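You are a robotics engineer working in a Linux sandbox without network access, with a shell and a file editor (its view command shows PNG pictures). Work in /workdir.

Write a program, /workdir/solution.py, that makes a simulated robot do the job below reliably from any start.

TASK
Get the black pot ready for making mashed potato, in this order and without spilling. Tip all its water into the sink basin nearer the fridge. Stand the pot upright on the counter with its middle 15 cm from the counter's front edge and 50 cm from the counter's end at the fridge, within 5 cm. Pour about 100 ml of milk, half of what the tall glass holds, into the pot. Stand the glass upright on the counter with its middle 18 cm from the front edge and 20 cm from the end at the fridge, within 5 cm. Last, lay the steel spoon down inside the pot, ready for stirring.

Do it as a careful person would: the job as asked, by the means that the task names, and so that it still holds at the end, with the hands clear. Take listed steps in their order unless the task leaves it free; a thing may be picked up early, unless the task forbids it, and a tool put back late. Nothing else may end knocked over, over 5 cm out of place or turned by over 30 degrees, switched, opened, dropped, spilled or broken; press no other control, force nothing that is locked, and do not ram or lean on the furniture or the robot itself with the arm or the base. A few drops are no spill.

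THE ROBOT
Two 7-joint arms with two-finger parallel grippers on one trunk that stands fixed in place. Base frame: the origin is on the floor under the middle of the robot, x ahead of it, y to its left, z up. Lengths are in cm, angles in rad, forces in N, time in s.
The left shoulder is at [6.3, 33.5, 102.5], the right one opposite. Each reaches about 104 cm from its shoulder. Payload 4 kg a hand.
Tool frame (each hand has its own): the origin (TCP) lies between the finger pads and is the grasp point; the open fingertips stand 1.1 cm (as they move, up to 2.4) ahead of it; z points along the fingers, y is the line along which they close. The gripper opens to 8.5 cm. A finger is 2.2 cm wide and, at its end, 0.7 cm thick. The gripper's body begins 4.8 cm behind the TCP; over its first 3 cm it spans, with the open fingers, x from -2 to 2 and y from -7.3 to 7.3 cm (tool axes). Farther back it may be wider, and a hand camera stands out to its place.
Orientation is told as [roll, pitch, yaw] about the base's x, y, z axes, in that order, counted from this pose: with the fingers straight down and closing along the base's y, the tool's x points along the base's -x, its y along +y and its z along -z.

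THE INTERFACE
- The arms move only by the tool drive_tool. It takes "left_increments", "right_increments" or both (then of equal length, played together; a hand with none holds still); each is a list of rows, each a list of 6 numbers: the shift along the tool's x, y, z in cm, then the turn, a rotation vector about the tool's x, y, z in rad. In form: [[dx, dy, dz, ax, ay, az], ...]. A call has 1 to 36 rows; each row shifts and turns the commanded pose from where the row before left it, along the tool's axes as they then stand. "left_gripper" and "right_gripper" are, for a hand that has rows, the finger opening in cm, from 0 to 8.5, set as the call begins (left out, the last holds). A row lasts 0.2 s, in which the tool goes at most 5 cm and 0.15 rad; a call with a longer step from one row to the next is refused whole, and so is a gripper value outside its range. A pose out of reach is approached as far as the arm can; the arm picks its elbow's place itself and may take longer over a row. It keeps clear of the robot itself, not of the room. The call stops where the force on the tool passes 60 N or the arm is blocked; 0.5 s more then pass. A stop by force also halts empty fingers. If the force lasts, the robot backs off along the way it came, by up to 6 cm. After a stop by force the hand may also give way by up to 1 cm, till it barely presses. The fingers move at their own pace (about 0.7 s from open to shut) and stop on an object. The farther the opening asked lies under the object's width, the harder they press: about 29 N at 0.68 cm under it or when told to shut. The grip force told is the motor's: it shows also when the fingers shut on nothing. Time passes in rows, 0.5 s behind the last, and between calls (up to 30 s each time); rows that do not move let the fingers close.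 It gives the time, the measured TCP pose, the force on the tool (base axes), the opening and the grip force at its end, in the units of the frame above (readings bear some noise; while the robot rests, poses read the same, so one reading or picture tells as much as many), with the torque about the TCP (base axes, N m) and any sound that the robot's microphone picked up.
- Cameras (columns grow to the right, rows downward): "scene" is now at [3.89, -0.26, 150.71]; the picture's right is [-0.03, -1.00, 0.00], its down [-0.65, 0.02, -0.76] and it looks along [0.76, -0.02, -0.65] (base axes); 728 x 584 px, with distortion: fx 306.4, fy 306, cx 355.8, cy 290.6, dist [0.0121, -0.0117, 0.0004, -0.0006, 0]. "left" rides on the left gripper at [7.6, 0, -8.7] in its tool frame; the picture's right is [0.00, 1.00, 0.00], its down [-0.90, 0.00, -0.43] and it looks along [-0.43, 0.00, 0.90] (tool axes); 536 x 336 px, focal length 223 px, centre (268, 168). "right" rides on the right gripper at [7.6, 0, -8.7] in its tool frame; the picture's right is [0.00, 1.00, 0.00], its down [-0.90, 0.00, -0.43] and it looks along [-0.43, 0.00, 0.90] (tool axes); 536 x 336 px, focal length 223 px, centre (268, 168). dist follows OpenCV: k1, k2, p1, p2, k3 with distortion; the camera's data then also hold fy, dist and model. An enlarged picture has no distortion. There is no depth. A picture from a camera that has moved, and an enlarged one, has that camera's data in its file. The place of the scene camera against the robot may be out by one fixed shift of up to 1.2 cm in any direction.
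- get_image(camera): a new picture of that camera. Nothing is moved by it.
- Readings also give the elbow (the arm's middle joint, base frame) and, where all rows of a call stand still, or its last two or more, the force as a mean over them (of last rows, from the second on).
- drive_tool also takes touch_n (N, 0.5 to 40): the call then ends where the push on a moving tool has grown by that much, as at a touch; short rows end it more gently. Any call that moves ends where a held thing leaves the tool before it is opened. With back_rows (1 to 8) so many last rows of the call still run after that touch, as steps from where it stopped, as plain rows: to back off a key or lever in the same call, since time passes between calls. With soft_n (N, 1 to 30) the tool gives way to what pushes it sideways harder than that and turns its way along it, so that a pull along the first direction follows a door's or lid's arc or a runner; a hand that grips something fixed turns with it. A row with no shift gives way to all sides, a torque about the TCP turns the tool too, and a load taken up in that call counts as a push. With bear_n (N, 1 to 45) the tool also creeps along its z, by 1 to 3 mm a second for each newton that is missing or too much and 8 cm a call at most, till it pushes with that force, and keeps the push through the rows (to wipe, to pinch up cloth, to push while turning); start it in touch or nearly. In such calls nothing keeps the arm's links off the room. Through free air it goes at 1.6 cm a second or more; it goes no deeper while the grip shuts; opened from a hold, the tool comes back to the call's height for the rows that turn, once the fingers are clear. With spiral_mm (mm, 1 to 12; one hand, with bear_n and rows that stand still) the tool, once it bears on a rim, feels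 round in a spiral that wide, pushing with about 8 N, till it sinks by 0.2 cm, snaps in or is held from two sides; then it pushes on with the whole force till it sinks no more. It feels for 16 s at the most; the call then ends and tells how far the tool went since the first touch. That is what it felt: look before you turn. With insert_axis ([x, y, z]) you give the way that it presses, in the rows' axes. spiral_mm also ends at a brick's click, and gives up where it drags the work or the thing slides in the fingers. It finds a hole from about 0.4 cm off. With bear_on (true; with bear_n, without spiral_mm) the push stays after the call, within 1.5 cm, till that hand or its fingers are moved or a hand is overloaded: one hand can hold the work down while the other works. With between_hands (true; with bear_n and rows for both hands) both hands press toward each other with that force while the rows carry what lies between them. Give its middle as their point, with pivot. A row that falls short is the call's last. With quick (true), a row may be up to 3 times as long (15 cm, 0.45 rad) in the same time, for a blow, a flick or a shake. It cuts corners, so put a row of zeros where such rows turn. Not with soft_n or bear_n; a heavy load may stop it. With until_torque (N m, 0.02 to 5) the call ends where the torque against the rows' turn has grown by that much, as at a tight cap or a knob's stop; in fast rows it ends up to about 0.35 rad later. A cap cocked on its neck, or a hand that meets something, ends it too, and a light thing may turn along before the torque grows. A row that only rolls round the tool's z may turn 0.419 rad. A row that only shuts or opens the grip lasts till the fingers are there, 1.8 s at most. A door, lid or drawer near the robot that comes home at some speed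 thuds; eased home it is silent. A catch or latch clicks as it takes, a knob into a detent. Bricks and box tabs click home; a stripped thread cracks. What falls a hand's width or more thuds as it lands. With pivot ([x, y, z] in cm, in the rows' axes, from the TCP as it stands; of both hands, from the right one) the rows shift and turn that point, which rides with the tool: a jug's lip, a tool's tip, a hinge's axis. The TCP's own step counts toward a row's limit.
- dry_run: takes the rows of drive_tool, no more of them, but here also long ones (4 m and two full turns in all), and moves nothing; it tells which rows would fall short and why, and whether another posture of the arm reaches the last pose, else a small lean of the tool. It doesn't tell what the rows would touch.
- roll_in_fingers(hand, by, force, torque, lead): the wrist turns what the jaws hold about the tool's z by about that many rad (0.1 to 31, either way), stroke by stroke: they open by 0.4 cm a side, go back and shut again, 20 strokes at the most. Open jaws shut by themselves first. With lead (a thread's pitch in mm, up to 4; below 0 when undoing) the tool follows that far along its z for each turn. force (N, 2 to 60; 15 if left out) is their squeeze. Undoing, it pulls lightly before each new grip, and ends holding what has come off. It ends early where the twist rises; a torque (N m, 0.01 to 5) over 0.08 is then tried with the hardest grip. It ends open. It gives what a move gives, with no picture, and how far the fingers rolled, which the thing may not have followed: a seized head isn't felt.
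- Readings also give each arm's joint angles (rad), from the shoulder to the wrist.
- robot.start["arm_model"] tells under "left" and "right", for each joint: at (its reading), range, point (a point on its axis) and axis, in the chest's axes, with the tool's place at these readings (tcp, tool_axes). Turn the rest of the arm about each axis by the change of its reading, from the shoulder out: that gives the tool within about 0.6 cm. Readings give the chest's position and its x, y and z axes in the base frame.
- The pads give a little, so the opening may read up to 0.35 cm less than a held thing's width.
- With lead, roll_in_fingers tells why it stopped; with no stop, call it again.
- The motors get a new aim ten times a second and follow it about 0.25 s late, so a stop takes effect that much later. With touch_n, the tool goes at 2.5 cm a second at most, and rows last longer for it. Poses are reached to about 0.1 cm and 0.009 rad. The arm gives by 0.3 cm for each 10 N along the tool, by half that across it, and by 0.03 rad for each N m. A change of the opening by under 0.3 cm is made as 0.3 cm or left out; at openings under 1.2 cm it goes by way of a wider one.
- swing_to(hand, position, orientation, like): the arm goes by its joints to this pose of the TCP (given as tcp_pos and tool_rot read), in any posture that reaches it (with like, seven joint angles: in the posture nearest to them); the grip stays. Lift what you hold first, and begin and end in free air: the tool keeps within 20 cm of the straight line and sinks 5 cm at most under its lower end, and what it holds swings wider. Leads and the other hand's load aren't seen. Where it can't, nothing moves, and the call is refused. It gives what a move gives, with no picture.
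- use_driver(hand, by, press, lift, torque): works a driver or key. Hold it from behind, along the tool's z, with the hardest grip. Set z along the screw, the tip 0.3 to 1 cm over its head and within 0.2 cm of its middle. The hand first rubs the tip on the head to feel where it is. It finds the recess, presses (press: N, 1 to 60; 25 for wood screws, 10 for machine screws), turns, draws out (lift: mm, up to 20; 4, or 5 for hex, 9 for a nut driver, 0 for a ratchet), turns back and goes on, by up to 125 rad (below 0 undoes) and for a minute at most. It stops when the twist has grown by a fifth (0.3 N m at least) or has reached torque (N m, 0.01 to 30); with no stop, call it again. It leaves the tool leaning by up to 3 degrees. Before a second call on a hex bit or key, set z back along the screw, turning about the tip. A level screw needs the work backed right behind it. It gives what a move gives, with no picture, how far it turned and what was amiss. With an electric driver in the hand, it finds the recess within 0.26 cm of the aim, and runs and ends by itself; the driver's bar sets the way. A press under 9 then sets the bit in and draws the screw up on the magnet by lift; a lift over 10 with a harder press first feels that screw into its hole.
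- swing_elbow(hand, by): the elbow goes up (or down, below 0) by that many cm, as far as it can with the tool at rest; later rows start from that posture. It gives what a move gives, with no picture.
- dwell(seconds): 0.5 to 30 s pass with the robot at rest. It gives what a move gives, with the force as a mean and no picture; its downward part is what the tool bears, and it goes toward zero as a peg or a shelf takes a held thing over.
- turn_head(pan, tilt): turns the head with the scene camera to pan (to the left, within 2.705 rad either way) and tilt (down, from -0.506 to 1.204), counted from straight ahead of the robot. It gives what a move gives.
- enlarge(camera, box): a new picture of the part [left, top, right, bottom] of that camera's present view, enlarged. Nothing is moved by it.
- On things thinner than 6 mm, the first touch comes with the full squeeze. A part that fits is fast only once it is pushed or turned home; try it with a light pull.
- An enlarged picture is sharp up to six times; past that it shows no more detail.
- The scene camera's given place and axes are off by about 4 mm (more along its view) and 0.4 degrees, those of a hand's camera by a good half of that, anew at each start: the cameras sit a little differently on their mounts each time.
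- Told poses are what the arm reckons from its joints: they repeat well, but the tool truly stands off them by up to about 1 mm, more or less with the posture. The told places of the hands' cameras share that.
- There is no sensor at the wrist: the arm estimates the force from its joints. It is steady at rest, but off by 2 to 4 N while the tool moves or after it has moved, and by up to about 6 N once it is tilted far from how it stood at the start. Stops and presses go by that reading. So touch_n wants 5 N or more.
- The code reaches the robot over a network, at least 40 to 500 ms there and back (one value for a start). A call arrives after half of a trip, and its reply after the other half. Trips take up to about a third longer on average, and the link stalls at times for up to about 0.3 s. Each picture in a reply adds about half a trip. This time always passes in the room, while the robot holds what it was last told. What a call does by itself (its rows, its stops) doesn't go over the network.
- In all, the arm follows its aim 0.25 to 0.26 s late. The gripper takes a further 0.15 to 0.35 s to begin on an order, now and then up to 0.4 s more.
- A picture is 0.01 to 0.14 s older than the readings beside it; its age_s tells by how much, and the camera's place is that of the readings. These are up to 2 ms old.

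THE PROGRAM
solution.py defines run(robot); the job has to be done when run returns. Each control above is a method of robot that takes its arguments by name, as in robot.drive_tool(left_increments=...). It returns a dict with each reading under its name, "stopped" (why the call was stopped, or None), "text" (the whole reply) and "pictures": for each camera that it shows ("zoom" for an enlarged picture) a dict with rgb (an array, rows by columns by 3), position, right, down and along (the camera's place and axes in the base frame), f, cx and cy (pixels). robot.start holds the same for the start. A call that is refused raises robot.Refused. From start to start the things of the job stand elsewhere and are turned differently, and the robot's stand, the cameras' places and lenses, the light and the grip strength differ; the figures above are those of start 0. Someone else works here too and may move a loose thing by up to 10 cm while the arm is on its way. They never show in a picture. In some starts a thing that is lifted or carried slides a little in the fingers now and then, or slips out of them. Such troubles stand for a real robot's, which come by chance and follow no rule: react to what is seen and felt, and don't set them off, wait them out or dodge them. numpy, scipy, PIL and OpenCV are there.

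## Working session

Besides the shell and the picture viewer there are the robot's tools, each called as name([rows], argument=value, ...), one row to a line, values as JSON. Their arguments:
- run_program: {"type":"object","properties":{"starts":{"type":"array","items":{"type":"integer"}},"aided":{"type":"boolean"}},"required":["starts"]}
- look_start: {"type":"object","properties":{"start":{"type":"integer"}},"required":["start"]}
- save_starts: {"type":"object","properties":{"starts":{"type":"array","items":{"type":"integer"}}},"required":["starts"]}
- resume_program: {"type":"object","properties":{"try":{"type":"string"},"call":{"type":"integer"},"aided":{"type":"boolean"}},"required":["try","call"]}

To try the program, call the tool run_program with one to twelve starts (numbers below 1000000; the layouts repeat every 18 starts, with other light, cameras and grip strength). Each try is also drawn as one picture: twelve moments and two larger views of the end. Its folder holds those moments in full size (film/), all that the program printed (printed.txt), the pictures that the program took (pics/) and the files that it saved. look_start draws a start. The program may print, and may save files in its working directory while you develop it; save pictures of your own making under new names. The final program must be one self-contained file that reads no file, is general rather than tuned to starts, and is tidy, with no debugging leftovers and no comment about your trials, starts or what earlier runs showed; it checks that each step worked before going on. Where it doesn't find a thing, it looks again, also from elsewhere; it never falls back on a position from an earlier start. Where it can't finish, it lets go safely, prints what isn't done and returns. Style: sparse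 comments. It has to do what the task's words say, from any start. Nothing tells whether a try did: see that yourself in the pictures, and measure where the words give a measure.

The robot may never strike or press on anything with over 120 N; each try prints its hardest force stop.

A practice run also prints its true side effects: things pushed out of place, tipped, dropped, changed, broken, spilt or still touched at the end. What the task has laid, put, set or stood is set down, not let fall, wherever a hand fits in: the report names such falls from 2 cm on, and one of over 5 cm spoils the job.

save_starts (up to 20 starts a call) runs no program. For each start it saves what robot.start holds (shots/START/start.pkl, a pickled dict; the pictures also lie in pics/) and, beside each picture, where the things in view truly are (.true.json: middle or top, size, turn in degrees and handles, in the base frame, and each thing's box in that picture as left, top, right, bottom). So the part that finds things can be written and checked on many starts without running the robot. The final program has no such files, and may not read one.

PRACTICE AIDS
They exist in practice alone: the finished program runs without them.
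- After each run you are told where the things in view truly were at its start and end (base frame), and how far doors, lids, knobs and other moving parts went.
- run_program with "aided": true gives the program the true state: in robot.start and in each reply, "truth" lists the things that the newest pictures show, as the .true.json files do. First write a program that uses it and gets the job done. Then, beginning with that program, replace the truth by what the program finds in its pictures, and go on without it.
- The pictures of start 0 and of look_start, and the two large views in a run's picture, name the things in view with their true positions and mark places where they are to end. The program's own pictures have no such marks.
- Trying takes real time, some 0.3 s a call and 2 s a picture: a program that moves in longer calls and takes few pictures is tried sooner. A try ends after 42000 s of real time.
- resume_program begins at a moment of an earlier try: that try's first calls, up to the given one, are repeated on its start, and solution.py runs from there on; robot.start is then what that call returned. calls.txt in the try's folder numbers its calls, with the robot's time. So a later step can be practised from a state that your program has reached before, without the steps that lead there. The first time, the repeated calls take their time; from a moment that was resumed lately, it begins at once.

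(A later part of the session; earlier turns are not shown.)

```bash
cd /workdir; ls; ls runs | tail; wc -l src/*; cat dev/build.sh dev/brief.sh dev/fk.sh
```

```text
dev
pics
runs
shots
solution.py
src
src_012
src_old
start0
013_start102
013_start1022
013_start1024
013_start104
013_start106
013_start107
013_start118
013_start95
013_start96
013_start99
  298 src/a_geom.py
  285 src/b_vision.py
   80 src/c_body.py
  149 src/c_eyes.py
  215 src/d_plan.py
  363 src/e_job.py
   17 src/y_dry.py
   68 src/z_log.py
 1475 total
cd /workdir/src; cat a_geom.py b_vision.py c_body.py c_eyes.py d_plan.py e_job.py $@ > ../solution.py; cd ..; python -c "import solution"; wc -l solution.py
for r in "$@"; do echo "== $r $(grep -o ' rt [0-9]*' $r/printed.txt | tail -1)"; grep -n "Trouble\|UNSEEN\|HIDDEN\|Not done\|Done\|Traceback\|too much\|NOTE" $r/printed.txt | grep -v "out of reach\|as much as was asked" | cut -c1-150 | head -16; done
cd /workdir; A=(${@:-$(seq 0 17)}); H=$(( (${#A[@]}+1)/2 ))
OMP_NUM_THREADS=1 python dev/fake.py ${A[@]:0:$H} > /tmp/f1.txt 2>&1 & OMP_NUM_THREADS=1 python dev/fake.py ${A[@]:$H} > /tmp/f2.txt 2>&1; wait; cat /tmp/f1.txt /tmp/f2.txt | grep -v "^tilt\|^touch" | sed 's/np.float64//g; s/\(\.[0-9][0-9]\)[0-9]*/\1/g; s/  */ /g; s/ (0s)//' | tr '\n' '|' | sed 's/== /\n/g'
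```

```bash
cd /workdir; cat src/a_geom.py src/b_vision.py
```

```text
"""Empty the black pot into the sink, pour half the milk into it and lay the spoon inside.

Lengths are in cm. The counter frame has its origin at the counter's front corner by the fridge,
x toward the wall, y toward the sink and z up from the top.
"""
from collections import namedtuple
from functools import partial
from itertools import product
from operator import itemgetter

import cv2
import numpy as np
from scipy import ndimage
from scipy.interpolate import PchipInterpolator
from scipy.optimize import brentq, least_squares
from scipy.spatial.transform import Rotation

HANDS = ("left", "right")
CAMERAS = (*HANDS, "scene")
SIDE = {"left": 1, "right": -1}
X, Y, Z = np.eye(3)
DEG = np.pi / 180

POT_GOAL = np.array([15.0, 50.0])
GLASS_GOAL = np.array([18.0, 20.0])
MILK_ML = 100.0

COUNTER_HEIGHT, COUNTER_LIP = 91.5, 3.0
BASIN_DEPTH, BASIN_WIDTH, BASIN_FLANGE = 42.0, 37.0, 3.0
POT_RADIUS, POT_HEIGHT, POT_FLOOR = 12.3, 10.6, 0.4
HANDLE_REACH, HANDLE_HEIGHT = 15.2, 8.8
HANDLE_LOOP = np.array([[4.0, 11.8], [3.7, 13.3], [3.3, 14.75], [2.4, 15.2], [1.2, 15.2], [0.0, 15.2]])
GLASS_Z = np.array([0.0, 1.0, 2.0, 3.3, 5.0, 6.0, 8.0, 9.7, 12.0, 15.0])
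GLASS_R = np.array([3.1, 3.05, 2.85, 2.75, 3.15, 3.5, 4.2, 4.5, 4.35, 4.0])
GLASS_WALL, GLASS_FLOOR, GLASS_WAIST, GLASS_HEIGHT = 0.27, 0.9, 4.1, 15.0
COLANDER_RADIUS, COLANDER_HEIGHT = 11.4, 10.6
SPOON_REACH = 9.45


class Trouble(Exception):
    """A step did not work out."""


def shift(x=0.0, y=0.0, z=0.0):
    pose = np.eye(4)
    pose[:3, 3] = x, y, z
    return pose


def turn(axis, angle):
    x, y, z = axis
    cross = np.array([[0, -z, y, 0], [z, 0, -x, 0], [-y, x, 0, 0], [0, 0, 0, 0]])
    return np.eye(4) + np.sin(angle) * cross + (1 - np.cos(angle)) * cross @ cross


def make_pose(position, rotation):
    pose = shift(*position)
    pose[:3, :3] = rotation
    return pose


def inverse(pose):
    return np.linalg.inv(pose)


def place(pose, points):
    return np.asarray(points, float) @ pose[:3, :3].T + pose[:3, 3]


def yaw_of(pose):
    return np.arctan2(pose[1, 0], pose[0, 0])


def twist(a, b):
    """The shift and rotation vector that lead from pose a to pose b, in a's axes."""
    step = inverse(a) @ b
    return np.r_[step[:3, 3], Rotation.from_matrix(step[:3, :3]).as_rotvec()]


def from_twist(step):
    return make_pose(step[:3], Rotation.from_rotvec(step[3:]).as_matrix())


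def gap(a, b):
    step = twist(a, b)
    return np.linalg.norm(step[:3]), np.linalg.norm(step[3:])


def line(a, b, pace=3.0, spin=0.12, ease=False):
    distance, angle = gap(a, b)
    count = int(max(distance / pace, angle / spin) * (1.5 if ease else 1)) + 1
    shares = np.arange(1, count + 1) / count
    if ease:
        shares = shares ** 2 * (3 - 2 * shares)
    step = twist(a, b)
    return [a @ from_twist(step * share) for share in shares]


def chain(poses, pace=3.0, spin=0.12):
    return [step for a, b in zip(poses, poses[1:]) for step in line(a, b, pace, spin)]


def aim(heading, dip):
    """Tool orientation with the fingers toward the heading, dipped below level, camera on top."""
    level = make_pose((0, 0, 0), np.c_[Z, -Y, X])
    return turn(Z, heading) @ turn(Y, dip) @ level


def ring(radius, height, count=90):
    angles = np.linspace(0, 2 * np.pi, count, endpoint=False)
    return np.c_[radius * np.cos(angles), radius * np.sin(angles), np.full(count, height)]


class Arm:
    """Kinematics of one arm, from the model that the robot tells."""

    def __init__(self, start, hand):
        model = start["arm_model"][hand]
        chest = shift(*start["chest position"])
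        self.side = SIDE[hand]
        self.home = np.array(model["at"])
        self.low, self.high = np.array(model["range"]).T
        self.points = place(chest, model["point"])
        self.axes = np.array(model["axis"]) / np.linalg.norm(model["axis"], axis=1)[:, None]
        axes = Rotation.from_matrix(np.array(model["tool_axes"]).T).as_matrix()
        self.tool = chest @ make_pose(model["tcp"], axes)

    def forward(self, joints):
        link, points, axes = np.eye(4), [], []
        for point, axis, angle in zip(self.points, self.axes, joints - self.home):
            points.append(place(link, point))
            axes.append(link[:3, :3] @ axis)
            link = link @ turn(axis, angle)
            link[:3, 3] = points[-1] - link[:3, :3] @ point
        return link @ self.tool, np.array(points), np.array(axes)

    def track(self, pose, joints):
        """The nearest joint angles that reach the pose, or None."""
        for _ in range(25):
            tool, points, axes = self.forward(joints)
            error = (twist(tool, pose).reshape(2, 3) @ tool[:3, :3].T / [[30], [1]]).ravel()
            if np.abs(error).max() < 1e-3:
                return joints
            jacobian = np.vstack([np.cross(axes, tool[:3, 3] - points).T / 30, axes.T])
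            step = jacobian.T @ np.linalg.solve(jacobian @ jacobian.T + 1e-4 * np.eye(6), error)
            joints = np.clip(joints + step * min(1, 0.5 / np.abs(step).max()), self.low, self.high)
        return None

    def postures(self, path, joints):
        """The joint angles that the arm passes through along tool poses, or None."""
        passed = [joints]
        for pose in path:
            passed.append(self.track(pose, passed[-1]))
            if passed[-1] is None:
                return None
        return passed

    def posture(self, pose, wrist_up=False):
        """Joint angles for the pose with the elbow up and the wrist bent down or up, or None."""
        wrist = place(pose, place(inverse(self.tool), self.points[5])) - self.points[1]
        upper, fore = np.linalg.norm(self.points[[3, 5]] - self.points[[1, 3]], axis=1)
        span = np.linalg.norm(wrist)
        if not upper - fore < span < upper + fore:
            return None
        elbow = np.arccos((span ** 2 - upper ** 2 - fore ** 2) / (2 * upper * fore))
        lean = np.arccos(wrist[2] / span) - np.arcsin(fore * np.sin(elbow) / span)
        joints = np.array([-self.side * np.arctan2(wrist[1], wrist[0]), lean, 0, elbow, 0, 0, 0])
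        tool, _, axes = self.forward(joints)
        basis = np.c_[np.cross(axes[5], axes[4]), axes[5], axes[4]]
        rest = basis.T @ pose[:3, :3] @ tool[:3, :3].T @ basis
        sign = -1 if wrist_up else 1
        joints[4:] = (np.arctan2(sign * rest[1, 2], sign * rest[0, 2]),
                      sign * np.arccos(np.clip(rest[2, 2], -1, 1)),
                      np.arctan2(sign * rest[2, 1], -sign * rest[2, 0]))
        return self.track(pose, np.clip(joints, self.low, self.high))

    def slack(self, joints):
        """How far the joints are from their ends and the elbow from straight."""
        return min((joints - self.low).min(), (self.high - joints).min(), joints[3] - 0.25)

    def spheres(self, joints):
        shoulder, elbow, wrist = self.forward(joints)[1][[1, 3, 5]]
        centres = np.vstack([np.linspace(shoulder, elbow, 7)[3:6], np.linspace(elbow, wrist, 6)])
        return np.c_[centres, [4.6, 4.6, 5.0, 6.5, 5.0, 4.4, 4.3, 4.6, 6.0]]


def hand_spheres(pose, opening):
    """The hand from fingertips to wrist, as rows of centre and radius."""
    half = opening / 2
    ahead = np.sqrt(33.05 - (half - 0.57) ** 2) - 4.4
    joint = np.array([0, half + 1.9, ahead - 4.0, 1.4])
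    knuckle = np.array([0, 5.0 + 0.16 * half, -6.35 - 0.55 * half, 1.4])
    side = np.array([[0.6, half + 0.35, ahead + 0.6, 0.5], [-0.6, half + 0.35, ahead + 0.6, 0.5],
                     [0, half + 0.5, ahead - 1.2, 1.0], joint, (joint + knuckle) / 2, knuckle,
                     [5.3, 2.8, -15.6, 2.2]])
    body = np.array([[0, 0, -10, 3.8], [0, 0, -13, 3.9], [0, 0, -17, 3.9], [0, 0, -21, 4.0],
                     [0, 0, -26, 4.8], [8.2, 0, -10.1, 2.2], [-3.5, 0, -9.5, 1.9]])
    return moved(pose, np.vstack([side, side * [1, -1, 1, 1], body]))


def moved(pose, spheres):
    return np.c_[place(pose, spheres[:, :3]), spheres[:, 3]]


def apart(spheres, others):
    return (np.linalg.norm(spheres[:, None, :3] - others[:, :3], axis=2) - spheres[:, 3:] - others[:, 3]).min()


def handle_points():
    loops = np.vstack([HANDLE_LOOP * signs for signs in product((1, -1), repeat=2)])
    return np.c_[loops, np.full(len(loops), HANDLE_HEIGHT)]


# Spheres along the pot's outline, and spheres that fill the things which may hide others.
POT_OUTLINE = np.insert(np.vstack([ring(POT_RADIUS - 0.7, POT_HEIGHT - 0.7, 48), ring(10.8, 0.7, 48), handle_points()]),
                        3, 0.7, axis=1)
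BULK = {"pot": np.insert(np.vstack([ring(8.2, 7.2, 14), ring(7.8, 3.4, 14)]), 3, 3.5, axis=1),
        "glass": np.array([[0, 0, 2.5, 3.6], [0, 0, 8.5, 4.5], [0, 0, 12.0, 5.0]])}


class Kitchen:
    """What is known of the room: the frames of counter and basin and the poses of the things, in the base frame."""

    FURNITURE = np.array([
        [[-10, -90, -90], [70, -3.5, 90]],   # fridge
        [[31, -5, 45], [70, 70, 130]],       # wall cabinet
        [[35.5, 0, 0], [70, 13.5, 22]],      # bottles along the back
        [[44, 0, 0], [70, 46, 29]],
        [[41, 109, 0], [70, 122, 31]],       # tap
    ])

    def __init__(self, counter, basin):
        self.counter, self.basin = counter, basin
        self.things = {}

    def at(self, x, y, z=0.0, yaw=0.0):
        return self.counter @ shift(x, y, z) @ turn(Z, yaw)

    def spot(self, pose):
        return place(inverse(self.counter), pose[:3, 3])[:2]

    def clearance(self, spheres, **changes):
        """Least distance from the spheres to furniture and things; changes move things or drop them."""
        points = spheres[:, :3]
        local = place(inverse(self.counter), points)[:, None]
        beyond = np.maximum(self.FURNITURE[:, 0] - local, local - self.FURNITURE[:, 1])
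        distances = [np.linalg.norm(np.maximum(beyond, 0), axis=2).min(axis=1)]
        for name, pose in {**self.things, **changes}.items():
            if pose is None:
                continue
            local = place(inverse(pose), points)
            for x, y, radius, bottom, top in SHAPES[name]:
                across = np.hypot(local[:, 0] - x, local[:, 1] - y) - radius
                above = np.maximum(local[:, 2] - top, bottom - local[:, 2])
                inside = np.minimum(np.maximum(across, above), 0)
                distances.append(np.hypot(np.maximum(across, 0), np.maximum(above, 0)) + inside)
        return (np.min(distances, axis=0) - spheres[:, 3]).min()


# Upright cylinders that enclose each thing: x, y, radius, bottom, top.
SHAPES = {
    "pot": [(0, 0, 11.8, 0, 9.6), (0, 0, POT_RADIUS, 9.6, POT_HEIGHT)]
           + [(x, y, 2.4, 7.9, 9.6) for x in (-2.4, 0, 2.4) for y in (-13.9, 13.9)],
    "glass": [(0, 0, 3.5, 0, 6), (0, 0, 4.55, 6, 13), (0, 0, 4.2, 13, GLASS_HEIGHT)],
    "colander": [(0, 0, 9, 0, 5), (0, 0, COLANDER_RADIUS, 5, COLANDER_HEIGHT), (0, 0, 13.5, 12.5, 14)],
    "spoon": [(x, 0, 1.0, 0, 1.8) for x in np.arange(-8.5, 4, 1.5)] + [(5.3, 0, 2, 0, 1.8), (7.5, 0, 2, 0, 1.8)],
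}


def handle_grip(hand, lean):
    """The tool's pose on its handle in the pot's frame, leaning outward about the bar."""
    side = SIDE[hand]
    return shift(0, side * HANDLE_REACH, HANDLE_HEIGHT) @ turn(X, -side * lean) @ aim(0, np.pi / 2)


def glass_grip():
    """The tool's pose on the glass's waist, in a glass frame whose x is the way of approach."""
    return shift(-0.3, 0, GLASS_WAIST) @ aim(0, 16 * DEG)


def milk_volume(level):
    heights = np.linspace(GLASS_FLOOR, level, 200)
    areas = np.pi * (np.interp(heights, GLASS_Z, GLASS_R) - GLASS_WALL) ** 2
    return areas.mean() * (level - GLASS_FLOOR)


def kept_volume(tilt):
    """What the glass holds below its lip at this tilt."""
    heights = np.linspace(GLASS_FLOOR, GLASS_HEIGHT, 300)
    radii = np.interp(heights, GLASS_Z, GLASS_R) - GLASS_WALL
    chord = np.clip((radii[-1] - (GLASS_HEIGHT - heights) / np.tan(tilt)) / radii, -1, 1)
    areas = radii ** 2 * (np.arccos(chord) - chord * np.sqrt(1 - chord ** 2))
    return areas.mean() * (GLASS_HEIGHT - GLASS_FLOOR)


def pouring_tilt(volume):
    """The tilt at which the glass keeps this much."""
    return brentq(lambda tilt: kept_volume(tilt) - volume, 0.1, 2.0)


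def camera_pose(picture):
    return make_pose(picture["position"], np.c_[picture["right"], picture["down"], picture["along"]])


class View:
    """One picture, with its camera's geometry and the parts of the robot that may hide things."""

    def __init__(self, picture, pose, spheres):
        self.rgb = picture["rgb"].astype(np.float32)
        self.grey = self.rgb.mean(axis=2)
        self.white = max(np.percentile(self.grey, 88), 60)
        self.pose = pose
        self.focal, self.centre = picture["f"], np.array([picture["cx"], picture["cy"]])
        self.size = np.array(self.grey.shape[::-1])
        spheres = moved(inverse(self.pose), spheres) + (0, 0, 0, 0.6)
        self.spheres = spheres[np.linalg.norm(spheres[:, :3], axis=1) > spheres[:, 3]]

    def local(self, points):
        return place(inverse(self.pose), points)

    def project(self, points):
        local = self.local(points)
        return self.centre + self.focal * local[..., :2] / np.maximum(local[..., 2:], 0.1)

    def sees(self, points):
        local, pixels = self.local(points), self.project(points)
        length = np.linalg.norm(local, axis=-1, keepdims=True)
        along = local / length @ self.spheres[:, :3].T
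        pierced = (self.spheres[:, :3] ** 2).sum(axis=1) - along ** 2 < self.spheres[:, 3] ** 2
        hidden = (pierced & (along > 0) & (along < length + 1)).any(axis=-1)
        return ((pixels > 2) & (pixels < self.size - 3)).all(axis=-1) & ~hidden

    def read(self, image, points):
        return cv2.remap(image, self.project(points).astype(np.float32), None, cv2.INTER_LINEAR,
                         borderMode=cv2.BORDER_REPLICATE)


def blur(image, sigma):
    return cv2.GaussianBlur(image, (0, 0), sigma)


# Cues: for each pixel, above zero where it looks so and below zero where it does not.

def darkness(view):
    return 2 - 5 * view.grey / view.white


def yellowness(view):
    return 8 * (view.rgb[..., :2].min(axis=2) - view.rgb[..., 2]) / view.white - 2.2


def smoothness(view):
    grain = blur(np.abs(blur(view.grey, 0.8) - blur(view.grey, 2.5)), 2) / (blur(view.grey, 3) + 20)
    return 2 - 4 * grain / (np.median(grain[view.grey >= min(0.5 * view.white, view.grey.max())]) + 1e-4)


def milkiness(view):
    return np.minimum.reduce([smoothness(view), -darkness(view), -yellowness(view)])


def grid(frame, area, step, height=0.0):
    (x0, x1), (y0, y1) = area
    x, y = np.mgrid[x0:x1:step, y0:y1:step]
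    return place(frame, np.dstack([x, y, np.full_like(x, height)]))


def overhead(views, cue, points):
    return sum(view.sees(points) * view.read(blur(np.clip(cue(view), -1, 1), 0.8), points) for view in views)


def search(views, cue, points, discs, band, yaws=(0,), usable=True):
    """Places (grid point, yaw) where a shape of discs (x, y, radius) stands out from the band around it, best first."""
    step = np.linalg.norm(points[1, 0] - points[0, 0])
    plan = usable * overhead(views, cue, points)
    discs = np.array(discs, float)
    half = round((np.hypot(*discs.T[:2]) + discs[:, 2] + band).max() / step)
    cells = grid(np.eye(4), [(-half, half + 1)] * 2, 1)[..., None, :2] * step
    outside = (np.linalg.norm(cells - discs[:, :2], axis=3) - discs[:, 2]).min(axis=2)
    shape, around = outside < 0, (outside > step) & (outside < band)
    kernel = shape / shape.sum() - around / around.sum()
    scores = np.array([cv2.filter2D(plan, -1, ndimage.rotate(kernel, yaw, reshape=False, order=1),
                                    borderType=cv2.BORDER_CONSTANT) for yaw in yaws])
    best = scores.max(axis=0)
    peaks = sorted(np.argwhere(best == ndimage.maximum_filter(best, round(4 / step))), key=lambda at: -best[tuple(at)])
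    return [(points[i, j], yaws[scores[:, i, j].argmax()] * DEG) for i, j in peaks]


ACROSS = np.linspace(-4, 4, 161)


def edge(mean, spread):
    """Evidence, across a curve, of a step with an even tone on at least one side."""
    step = np.linalg.norm(np.roll(mean, 2, axis=1) - np.roll(mean, -2, axis=1), axis=2) / 1.7
    return step / (np.minimum(np.roll(spread, 4, axis=1), np.roll(spread, -4, axis=1)) + 6)


def light_line(mean, spread):
    """Evidence of a line that is lighter than its two sides on average, and lighter than a side of even tone."""
    grey = mean.mean(axis=2)
    sides, spreads = (np.array([np.roll(part, by, axis=1) for by in (6, -6)]) for part in (grey, spread))
    return np.maximum(grey - np.maximum(sides.mean(axis=0), (sides - spreads).max(axis=0)), 0) / (0.5 * spread + 6)


def handle_bar(mean, spread):
    edges = np.sqrt(edge(mean, spread))
    return np.roll(edges, 15, axis=1) * np.roll(edges, -15, axis=1)


def dense(points, count):
    lengths = np.r_[0, np.cumsum(np.linalg.norm(np.diff(points, axis=0), axis=1))]
    return PchipInterpolator(lengths, points)(np.linspace(0, lengths[-1], count))


def scan(view, points, evidence):
    """Directions across a curve as the view sees it, the evidence along them (0 to 1), and what is in sight."""
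    across = np.cross(np.gradient(points, axis=0), points - view.pose[:3, 3])
    across /= np.linalg.norm(across, axis=1, keepdims=True)
    strip = view.read(view.rgb, points[:, None] + across[:, None] * ACROSS[:, None]) * (200 / view.white)
    mean = ndimage.uniform_filter1d(strip, 15, axis=0)
    spread = np.sqrt(np.abs(ndimage.uniform_filter1d(strip ** 2, 15, axis=0) - mean ** 2).mean(axis=2))
    strength = evidence(mean, spread)
    peak = ndimage.maximum_filter1d(strength, 7, axis=1)
    return across, strength ** 3 / (peak ** 3 + 8) * (np.abs(ACROSS) < 3), view.sees(points)


def fit(views, curves, doubts, reach=0.8):
    """Fits curves(values), a list of (points, evidence), to the views; each camera may be off a little.

    The values start at zero, and doubts are their likely sizes. Returns the agreement (0 to 1) and the values.
    """
    count = len(doubts)
    middle = curves(np.zeros(count))[0][0].mean(axis=0)
    scales = np.r_[doubts, np.repeat([0.1 + 0.005 * np.linalg.norm(view.local(middle)) for view in views], 3)]
    state = np.zeros(len(scales))
    for width in np.geomspace(reach, 0.07, 6):
        values, slips = np.split(state * scales, [count])
        shapes = [curves(values + nudge) for nudge in np.vstack([np.zeros(count), 1e-3 * np.eye(count)])]
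        points = np.array([np.vstack([curve for curve, _ in shape]) for shape in shapes])
        scans = [[scan(view, curve + slip, evidence) for curve, evidence in shapes[0]]
                 for view, slip in zip(views, slips.reshape(-1, 3))]
        across, strength, seen = (np.array([np.concatenate([one[part] for one in each]) for each in scans])
                                  for part in range(3))
        slope = np.dstack([np.einsum("knd,vnd->vnk", points[1:] - points[0], across) / 1e-3,
                           np.einsum("vw,vnd->vnwd", np.eye(len(views)), across).reshape(*seen.shape, -1)])
        slope, found, step = slope[seen][::3] * scales, strength[seen][::3], np.zeros(len(state))
        for _ in range(12):
            pull = found * np.exp(-0.5 * ((ACROSS - (slope @ step)[:, None]) / width) ** 2)
            pull *= 0.15 / width ** 2 / (pull.sum(axis=1, keepdims=True) + 1)
            step = np.linalg.solve(slope.T * pull.sum(axis=1) @ slope + np.eye(len(state)),
                                   slope.T @ (pull @ ACROSS) - state)
        state += step
    starts = np.cumsum([0] + [len(curve) for curve, _ in shapes[0][:-1]])
    hits = (strength[..., np.abs(ACROSS) < 0.12].max(axis=2) * seen).sum(axis=0)
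    shares = np.add.reduceat(hits + 0.02, starts) / np.add.reduceat(seen.sum(axis=0) + 0.05, starts)
    return 1 / np.mean(1 / shares), (state * scales)[:count]


def fit_flat(views, curves, guess, doubts, reach=0.8):
    """Fits curves(pose) by a shift and a turn on the level. Returns the agreement and the pose."""
    def pose_of(values):
        return guess @ shift(*values[:2]) @ turn(Z, values[2])

    agreement, values = fit(views, lambda values: curves(pose_of(values)), doubts, reach)
    return agreement, pose_of(values)


def counter_curves(pose):
    return [(place(pose, np.linspace((4, 0, 0), (36, 0, 0), 200)), edge),
            (place(pose, np.linspace((0, 3, -COUNTER_LIP), (0, 45, -COUNTER_LIP), 250)), edge)]


def basin_curves(pose):
    depth, width, flange = BASIN_DEPTH, BASIN_WIDTH, BASIN_FLANGE
    sides = [((x, 3, 0), (x, width - 3, 0)) for x in (-flange, 0, depth)]
    sides += [((3, y, 0), (depth - 3, y, 0)) for y in (-flange, 0, width)]
    return [(place(pose, np.linspace(start, end, 120)), edge) for start, end in sides]


def colander_curves(pose):
    return [(place(pose, ring(COLANDER_RADIUS, COLANDER_HEIGHT, 300)), edge)]


def handle_loops(scale=1.0):
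    loop = np.vstack([HANDLE_LOOP, HANDLE_LOOP[-2::-1] * (-1, 1)])
    middle = np.array([0, loop[0, 1]])
    handle = dense(np.c_[middle + scale * (loop - middle), np.full(len(loop), HANDLE_HEIGHT)], 90)[4:-4]
    return [handle, handle * (1, -1, 1)]


def pot_curves(pose):
    rim = ring(POT_RADIUS - 0.4, POT_HEIGHT - 0.35, 400)
    return [(place(pose, rim), light_line)] + [(place(pose, loop), handle_bar) for loop in handle_loops()]


def handle_yaw(views, pose):
    """The turn of the pot at which its handles are darker than what shows inside and around their loops."""
    yaws = np.arange(-90, 90, 2) * DEG
    loops = np.array([np.vstack(handle_loops(scale)) for scale in (0.6, 1, 1.4)])
    points = np.array([place(pose @ turn(Z, yaw), loops) for yaw in yaws]).swapaxes(0, 1)
    contrast = 0
    for view in views:
        inside, bar, around = (view.read(blur(view.grey, 1) / view.white, part) for part in points)
        contrast += (np.clip(np.minimum(inside, around) - bar, 0, 0.3) * view.sees(points[1])).sum(axis=1)
    return yaws[contrast.argmax()]


def spoon_width(along):
    bowl = 1.95 * np.sqrt(np.maximum(1 - ((along - 6.45) / 3) ** 2, 0))
    return np.maximum(bowl, np.interp(along, (-SPOON_REACH, -9, -7, 3.5, SPOON_REACH), (0.02, 0.55, 0.58, 0.27, 0.02)))


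def spoon_curves(pose):
    along = np.linspace(-SPOON_REACH, SPOON_REACH, 64)
    height = np.interp(along, (-SPOON_REACH, -6, -3, 0, 2.5, SPOON_REACH), (0.2, 0.35, 0.75, 1.35, 1.65, 0.9))
    handle, bowl = np.split(dense(np.c_[along, spoon_width(along), height], 140), [90])
    mirror = 1, -1, 1
    return [(place(pose, part), edge) for part in (handle, handle * mirror, np.vstack([bowl, bowl[::-1] * mirror]))]


def glass_curves(pose, level=GLASS_HEIGHT / 2):
    """The edge of the milk, which lies level and crosses the glass's axis that high, and the rim."""
    around, heights = ring(1, 0, 150), np.full(150, level)
    for _ in range(4):
        surface = around * (np.interp(heights, GLASS_Z, GLASS_R) - GLASS_WALL)[:, None]
        heights = level - surface @ pose[2, :3] / pose[2, 2]
    return [(place(pose, surface + np.outer(heights, Z)), edge),
            (place(pose, ring(GLASS_R[-1] - 0.2, GLASS_HEIGHT - 0.12, 160)), light_line)]


def granite_pairs(scene, view, frame):
    """Spots of the counter's top: where the scene camera and where a hand's camera sees the same grain."""
    step, size, margin = 0.125, 64, 32
    points = grid(frame, [(-2, 42), (-2, 72)], step)
    far, near = (blur(plan, 1.2) - blur(plan, 5) for plan in (each.read(each.grey, points) for each in (scene, view)))
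    pairs = []
    for i, j in product(*(range(margin, length - size - margin, 48) for length in far.shape)):
        scores = cv2.matchTemplate(far[i - margin:i + size + margin, j - margin:j + size + margin],
                                   near[i:i + size, j:j + size], cv2.TM_CCOEFF_NORMED)
        di, dj = np.unravel_index(scores.argmax(), scores.shape)
        best = scores[di, dj]
        scores[max(di - 6, 0):di + 7, max(dj - 6, 0):dj + 7] = 0
        if best > max(0.3, 1.5 * scores.max()):
            i, j = i + size // 2, j + size // 2
            pairs.append((points[i + di - margin, j + dj - margin], points[i, j]))
    return pairs


def camera_correction(scene, pairs):
    """The shift and turn of the scene camera, in its own axes, that make it agree with the hands' cameras."""
    seen, true = np.swapaxes(pairs, 0, 1)

    def misfit(step):
        sights = scene.local(seen), place(inverse(scene.pose @ from_twist(step)), true)
        apart = sights[0][:, :2] * sights[1][:, 2:] / sights[0][:, 2:] - sights[1][:, :2]
        return np.r_[apart.ravel() / 0.4, step / (1, 1, 1, 0.008, 0.008, 0.008)]

    return from_twist(least_squares(misfit, np.zeros(6), loss="soft_l1").x)


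def best_place(plan, pattern, points):
    """The grid point under the pattern's corner, six cells in, where the pattern suits the plan best."""
    scores = cv2.matchTemplate(plan.astype(np.float32), pattern.astype(np.float32), cv2.TM_CCORR)
    i, j = np.unravel_index(scores.argmax(), scores.shape)
    return points[i + 6, j + 6]


def counter_corner(view):
    """Roughly, the near right corner of the bright top."""
    points = grid(shift(z=COUNTER_HEIGHT), [(5, 95), (-95, 20)], 0.5)
    pattern = np.ones((66, 66))
    pattern[6:, 6:], pattern[13:, 13:] = -1, 0
    return best_place(overhead([view], darkness, points), pattern, points) + (1.3, 0, 0)


def basin_corner(view, counter):
    """Roughly, the near right corner of the first basin from the fridge, by its straight edges."""
    points = grid(counter, [(-1, 66), (30, 135)], 0.5)
    straight = sum(np.abs(ndimage.uniform_filter1d(steps, 15, axis)) / (ndimage.uniform_filter1d(abs(steps), 15, axis) + 5)
                   for axis, steps in zip((1, 0), np.gradient(view.read(blur(view.grey, 0.8), points))))
    pattern = np.zeros((round(2 * BASIN_DEPTH) + 7, round(2 * BASIN_WIDTH) + 7))
    for side, _ in basin_curves(shift(3, 3)):
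        pattern[tuple(np.rint(2 * side.T[:2]).astype(int))] = 1
    return best_place(straight ** 2 * view.sees(points), pattern, points)
```

```bash
cd /workdir; cat src/c_body.py src/c_eyes.py
```

```text
class Body:
    """Moves the arms along lists of tool poses and keeps track of what was commanded."""

    def __init__(self, robot):
        self.robot = robot
        self.reading = robot.start
        self.arms = {hand: Arm(robot.start, hand) for hand in HANDS}
        self.pose = {hand: self.measured(hand) for hand in HANDS}

    def measured(self, hand):
        rotation = Rotation.from_euler("xyz", self.reading[hand + "_tool_rot"]).as_matrix()
        return make_pose(self.reading[hand + "_tcp_pos"], rotation @ np.diag([-1, 1, -1]))

    def joints(self, hand):
        return np.array(self.reading[hand + "_joint angles"])

    def wrist_up(self, hand):
        return self.joints(hand)[5] < 0

    def width(self, hand):
        return self.reading[hand + "_gripper_width"]

    def spheres(self, hand, joints=None, opening=None):
        joints = self.joints(hand) if joints is None else joints
        tool = self.arms[hand].forward(joints)[0]
        return np.vstack([hand_spheres(tool, opening or self.width(hand)), self.arms[hand].spheres(joints)])

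    def follow(self, paths, grips=None, touch=None):
        """Plays the paths together. Returns True if a touch ended them."""
        count = max(map(len, paths.values()))
        paths = {hand: path + path[-1:] * (count - len(path)) for hand, path in paths.items()}
        options = {hand + "_gripper": opening for hand, opening in (grips or {}).items()}
        if touch:
            options["touch_n"] = touch
        for first in range(0, count, 36):
            parts = {hand: [self.pose[hand]] + path[first:first + 36] for hand, path in paths.items()}
            rows = {hand + "_increments": [twist(a, b).tolist() for a, b in zip(part, part[1:])]
                    for hand, part in parts.items()}
            self.reading = self.robot.drive_tool(**rows, **options)
            stopped = self.reading["stopped"]
            touched = bool(touch and stopped and "as much as was asked" in stopped)
            if stopped and not touched:
                self.pose.update({hand: self.measured(hand) for hand in parts})
                raise Trouble(stopped)
            self.arrive({hand: self.nearest(hand, part) if touched else part[-1] for hand, part in parts.items()})
            if touched:
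                return True
        return False

    def nearest(self, hand, path):
        measured = self.measured(hand)
        return min(chain(path, 0.05, 0.01), key=lambda pose: np.dot(gap(pose, measured), (1, 5)))

    def arrive(self, poses):
        """Notes the commanded poses, and makes sure that the hands are there."""
        astray = {hand: self.measured(hand) for hand, pose in poses.items()
                  if np.greater(gap(pose, self.measured(hand)), (1.3, 0.08)).any()}
        self.pose.update({**poses, **astray})
        if astray:
            raise Trouble("a hand fell short of its pose")

    def move(self, goals, pace=3.0, spin=0.12, grips=None, touch=None):
        """Straight, eased moves that end together."""
        paths = {hand: line(self.pose[hand], goal, pace, spin, ease=not touch) for hand, goal in goals.items()}
        return self.follow(paths, grips, touch)

    def grip(self, grips):
        self.follow({hand: [self.pose[hand]] * 5 for hand in grips}, grips)

    def raise_elbow(self, hand):
        self.reading = self.robot.swing_elbow(hand=hand, by=15)

    def swing(self, hand, joints):
        pose = self.arms[hand].forward(joints)[0]
        angles = Rotation.from_matrix(pose[:3, :3] @ np.diag([-1, 1, -1])).as_euler("xyz")
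        self.reading = self.robot.swing_to(hand=hand, position=pose[:3, 3].tolist(),
                                           orientation=angles.tolist(), like=joints.tolist())
        self.arrive({hand: pose})


# How each thing is looked at: its curves, the heights of its middle and its grip, its size, the agreements from which
# it counts as found and as still there, and the doubts about its shift, turn and milk as it stands and as it is held.
Sight = namedtuple("Sight", "curves middle grip size found still standing held")
SIGHTS = {
    "pot": Sight(pot_curves, 7, HANDLE_HEIGHT, 19, 0.25, 0.25,
                 (1, 1, 0, 0, 0, 0.08), (0.7, 0.2, 0.5, 0.03, 0.15, 0.03)),
    "glass": Sight(glass_curves, 7.5, GLASS_WAIST, 10, 0.55, 0.55,
                   (1, 1, 0, 0, 0, 0, 0.7), (0.5, 0.1, 0.5, 0.02, 0.12, 0, 0.7)),
    "spoon": Sight(spoon_curves, 1, 0, 12, 0.44, 0.35, (1, 0.5, 0, 0, 0, 0.08), None),
    "colander": Sight(colander_curves, 8, 0, 17, 0.3, 0.3, (2, 2, 0, 0, 0, 0), None),
}


def match(name, views, guess, doubts):
    """Fits a thing near a guess. Returns the agreement, the pose and, for the glass, the milk's level."""
    sight = SIGHTS[name]

    def pose_of(values):
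        return guess @ shift(z=sight.grip) @ from_twist(values[:6]) @ shift(z=-sight.grip)

    def from_level(level):
        agreement, values = fit(views, lambda values: sight.curves(pose_of(values), *level + values[6:]), doubts)
        return agreement, pose_of(values), level + values[6:].sum()

    return max(map(from_level, (3.5, 5.5, 7.5, 9.5) if name == "glass" else (0,)), key=itemgetter(0))


def standing(position, yaw=0.0):
    return shift(*position[:2], COUNTER_HEIGHT) @ turn(Z, yaw)


def guesses(name, views, counter, level):
    """Rough poses at which the thing may be, the likeliest first."""
    if name == "pot":
        wall = ring(POT_RADIUS - 1.5, 1.5, 48)
        found = search(views, darkness, grid(counter, [(-15, 55), (15, 95)], 0.5, 10), wall, 1.5)
        rims = [fit_flat(views, lambda pose: pot_curves(pose)[:1], standing(point), (1, 1, 0))[1]
                for point, _ in found[:5]]
        poses = [rim @ turn(Z, handle_yaw(views, rim)) for rim in rims]
    elif name == "colander":
        found = search(views, yellowness, grid(counter, [(0, 66), (0, 100)], 0.5, 9), [(0, 0, COLANDER_RADIUS)], 4)
        poses = [fit_flat(views, colander_curves, standing(found[0][0]), (2, 2, 0), 1.5)[1]]
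    elif name == "glass":
        found = search(views, milkiness, grid(counter, [(-5, 50), (-5, 56)], 0.25, level - 1), [(0, 0, 3)], 4)
        poses = [standing(point) for point, _ in found[:3]]
    else:
        area = [(-8, 50), (-8, 60)]
        along = np.arange(-9, 9.1, 0.5)
        found = search(views, darkness, grid(counter, area, 0.25, 1), np.c_[along, 0 * along, spoon_width(along)], 1.2,
                       range(0, 360, 5), (grid(np.eye(4), area, 0.25) > (-1, 0.5, -1)).all(axis=2))
        poses = [standing(point, yaw + flip) for point, yaw in found[:12] for flip in (0, np.pi)]
    ranked = sorted((match(name, views, pose, SIGHTS[name].standing) for pose in poses), key=itemgetter(0), reverse=True)
    return [pose for _, pose, _ in ranked[:3]]


class Eyes:
    """Takes pictures, and keeps the kitchen up to date with what they show."""

    def __init__(self, body):
        self.body = body
        self.kitchen = None
        self.level = GLASS_HEIGHT / 2
        self.correction = np.eye(4)
        self.pictures = dict(body.robot.start["pictures"])
        self.mounts = {hand: inverse(body.measured(hand)) @ camera_pose(self.pictures[hand]) for hand in HANDS}

    def screens(self, name):
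        """Spheres for all that may hide the named thing."""
        things = self.kitchen.things if self.kitchen else {}
        others = [moved(things[other], spheres) for other, spheres in BULK.items() if other in things and other != name]
        return np.vstack([self.body.spheres(hand) for hand in HANDS] + others)

    def view(self, camera, picture, name):
        pose = camera_pose(picture)
        return View(picture, pose if camera in HANDS else pose @ self.correction, self.screens(name))

    def expected(self, camera, name):
        """The geometry of the camera's present view, without a new picture."""
        if camera in HANDS:
            return View(self.pictures[camera], self.body.measured(camera) @ self.mounts[camera], self.screens(name))
        return self.view(camera, self.pictures[camera], name)

    def whole(self, camera, name=None):
        self.pictures[camera] = self.body.robot.get_image(camera=camera)["pictures"][camera]
        return self.view(camera, self.pictures[camera], name)

    def close_up(self, camera, point, radius, name=None):
        view = self.expected(camera, name)
        half = view.size / view.size[1] * radius * view.focal / max(view.local(point)[2], 1)
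        if half[1] > 0.45 * view.size[1]:
            return self.whole(camera, name)
        middle = np.clip(view.project(point), half, view.size - half)
        box = np.r_[middle - half, middle + half].astype(int).tolist()
        return self.view(camera, self.body.robot.enlarge(camera=camera, box=box)["pictures"]["zoom"], name)

    def survey(self):
        """The kitchen with its counter and basin, or None."""
        right = self.whole("right")
        counter = standing(counter_corner(self.whole("scene")))
        close = self.close_up("scene", place(counter, (18, 25, 0)), 30)
        pairs = granite_pairs(close, right, counter)
        if len(pairs) < 6:
            return None
        correction = camera_correction(close, pairs)
        self.correction, close.pose = self.correction @ correction, close.pose @ correction
        agreement, counter = fit_flat([right, close], counter_curves, counter, (2, 2, 0.05), 1.2)
        sink = self.close_up("scene", place(counter, (22, 80, 0)), 32)
        basin = standing(basin_corner(sink, counter), yaw_of(counter))
        likeness, basin = fit_flat([sink], basin_curves, basin, (2, 2, 0), 1.2)
        if min(agreement, likeness) < 0.35:
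            return None
        self.kitchen = Kitchen(counter, basin)
        return self.kitchen

    def inspect(self, name, guess, held=False, again=False):
        """Looks closely for the thing at a guess, with each camera that has it in sight. Its pose, or None."""
        sight = SIGHTS[name]
        guess = guess if held else standing(guess[:3, 3], yaw_of(guess))
        outline = np.vstack([curve for curve, _ in sight.curves(guess)])
        views = [self.close_up(camera, place(guess, (0, 0, sight.middle)), sight.size, name)
                 for camera in (HANDS if held and name == "pot" else CAMERAS)
                 if self.expected(camera, name).sees(outline).mean() > 0.18]
        if not views:
            return None
        agreement, pose, level = match(name, views, guess, sight.held if held else sight.standing)
        if agreement < (sight.still if again else sight.found):
            return None
        if name == "glass":
            self.level = level
        self.kitchen.things[name] = pose
        return pose

    def leads(self, name):
        if name in self.kitchen.things:
            yield self.kitchen.things[name]
        middle, radius = ((20, 22, 0), 30) if name in ("glass", "spoon") else ((25, 55, 5), 36)
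        views = [self.whole(hand, name) for hand in HANDS]
        views.append(self.close_up("scene", place(self.kitchen.counter, middle), radius, name))
        yield from guesses(name, views, self.kitchen.counter, self.level)

    def find(self, name):
        """Looks where the thing was last seen and then all over the counter. Its pose, or None."""
        for guess in self.leads(name):
            pose = self.inspect(name, guess)
            if pose is not None:
                return pose
        return None
```

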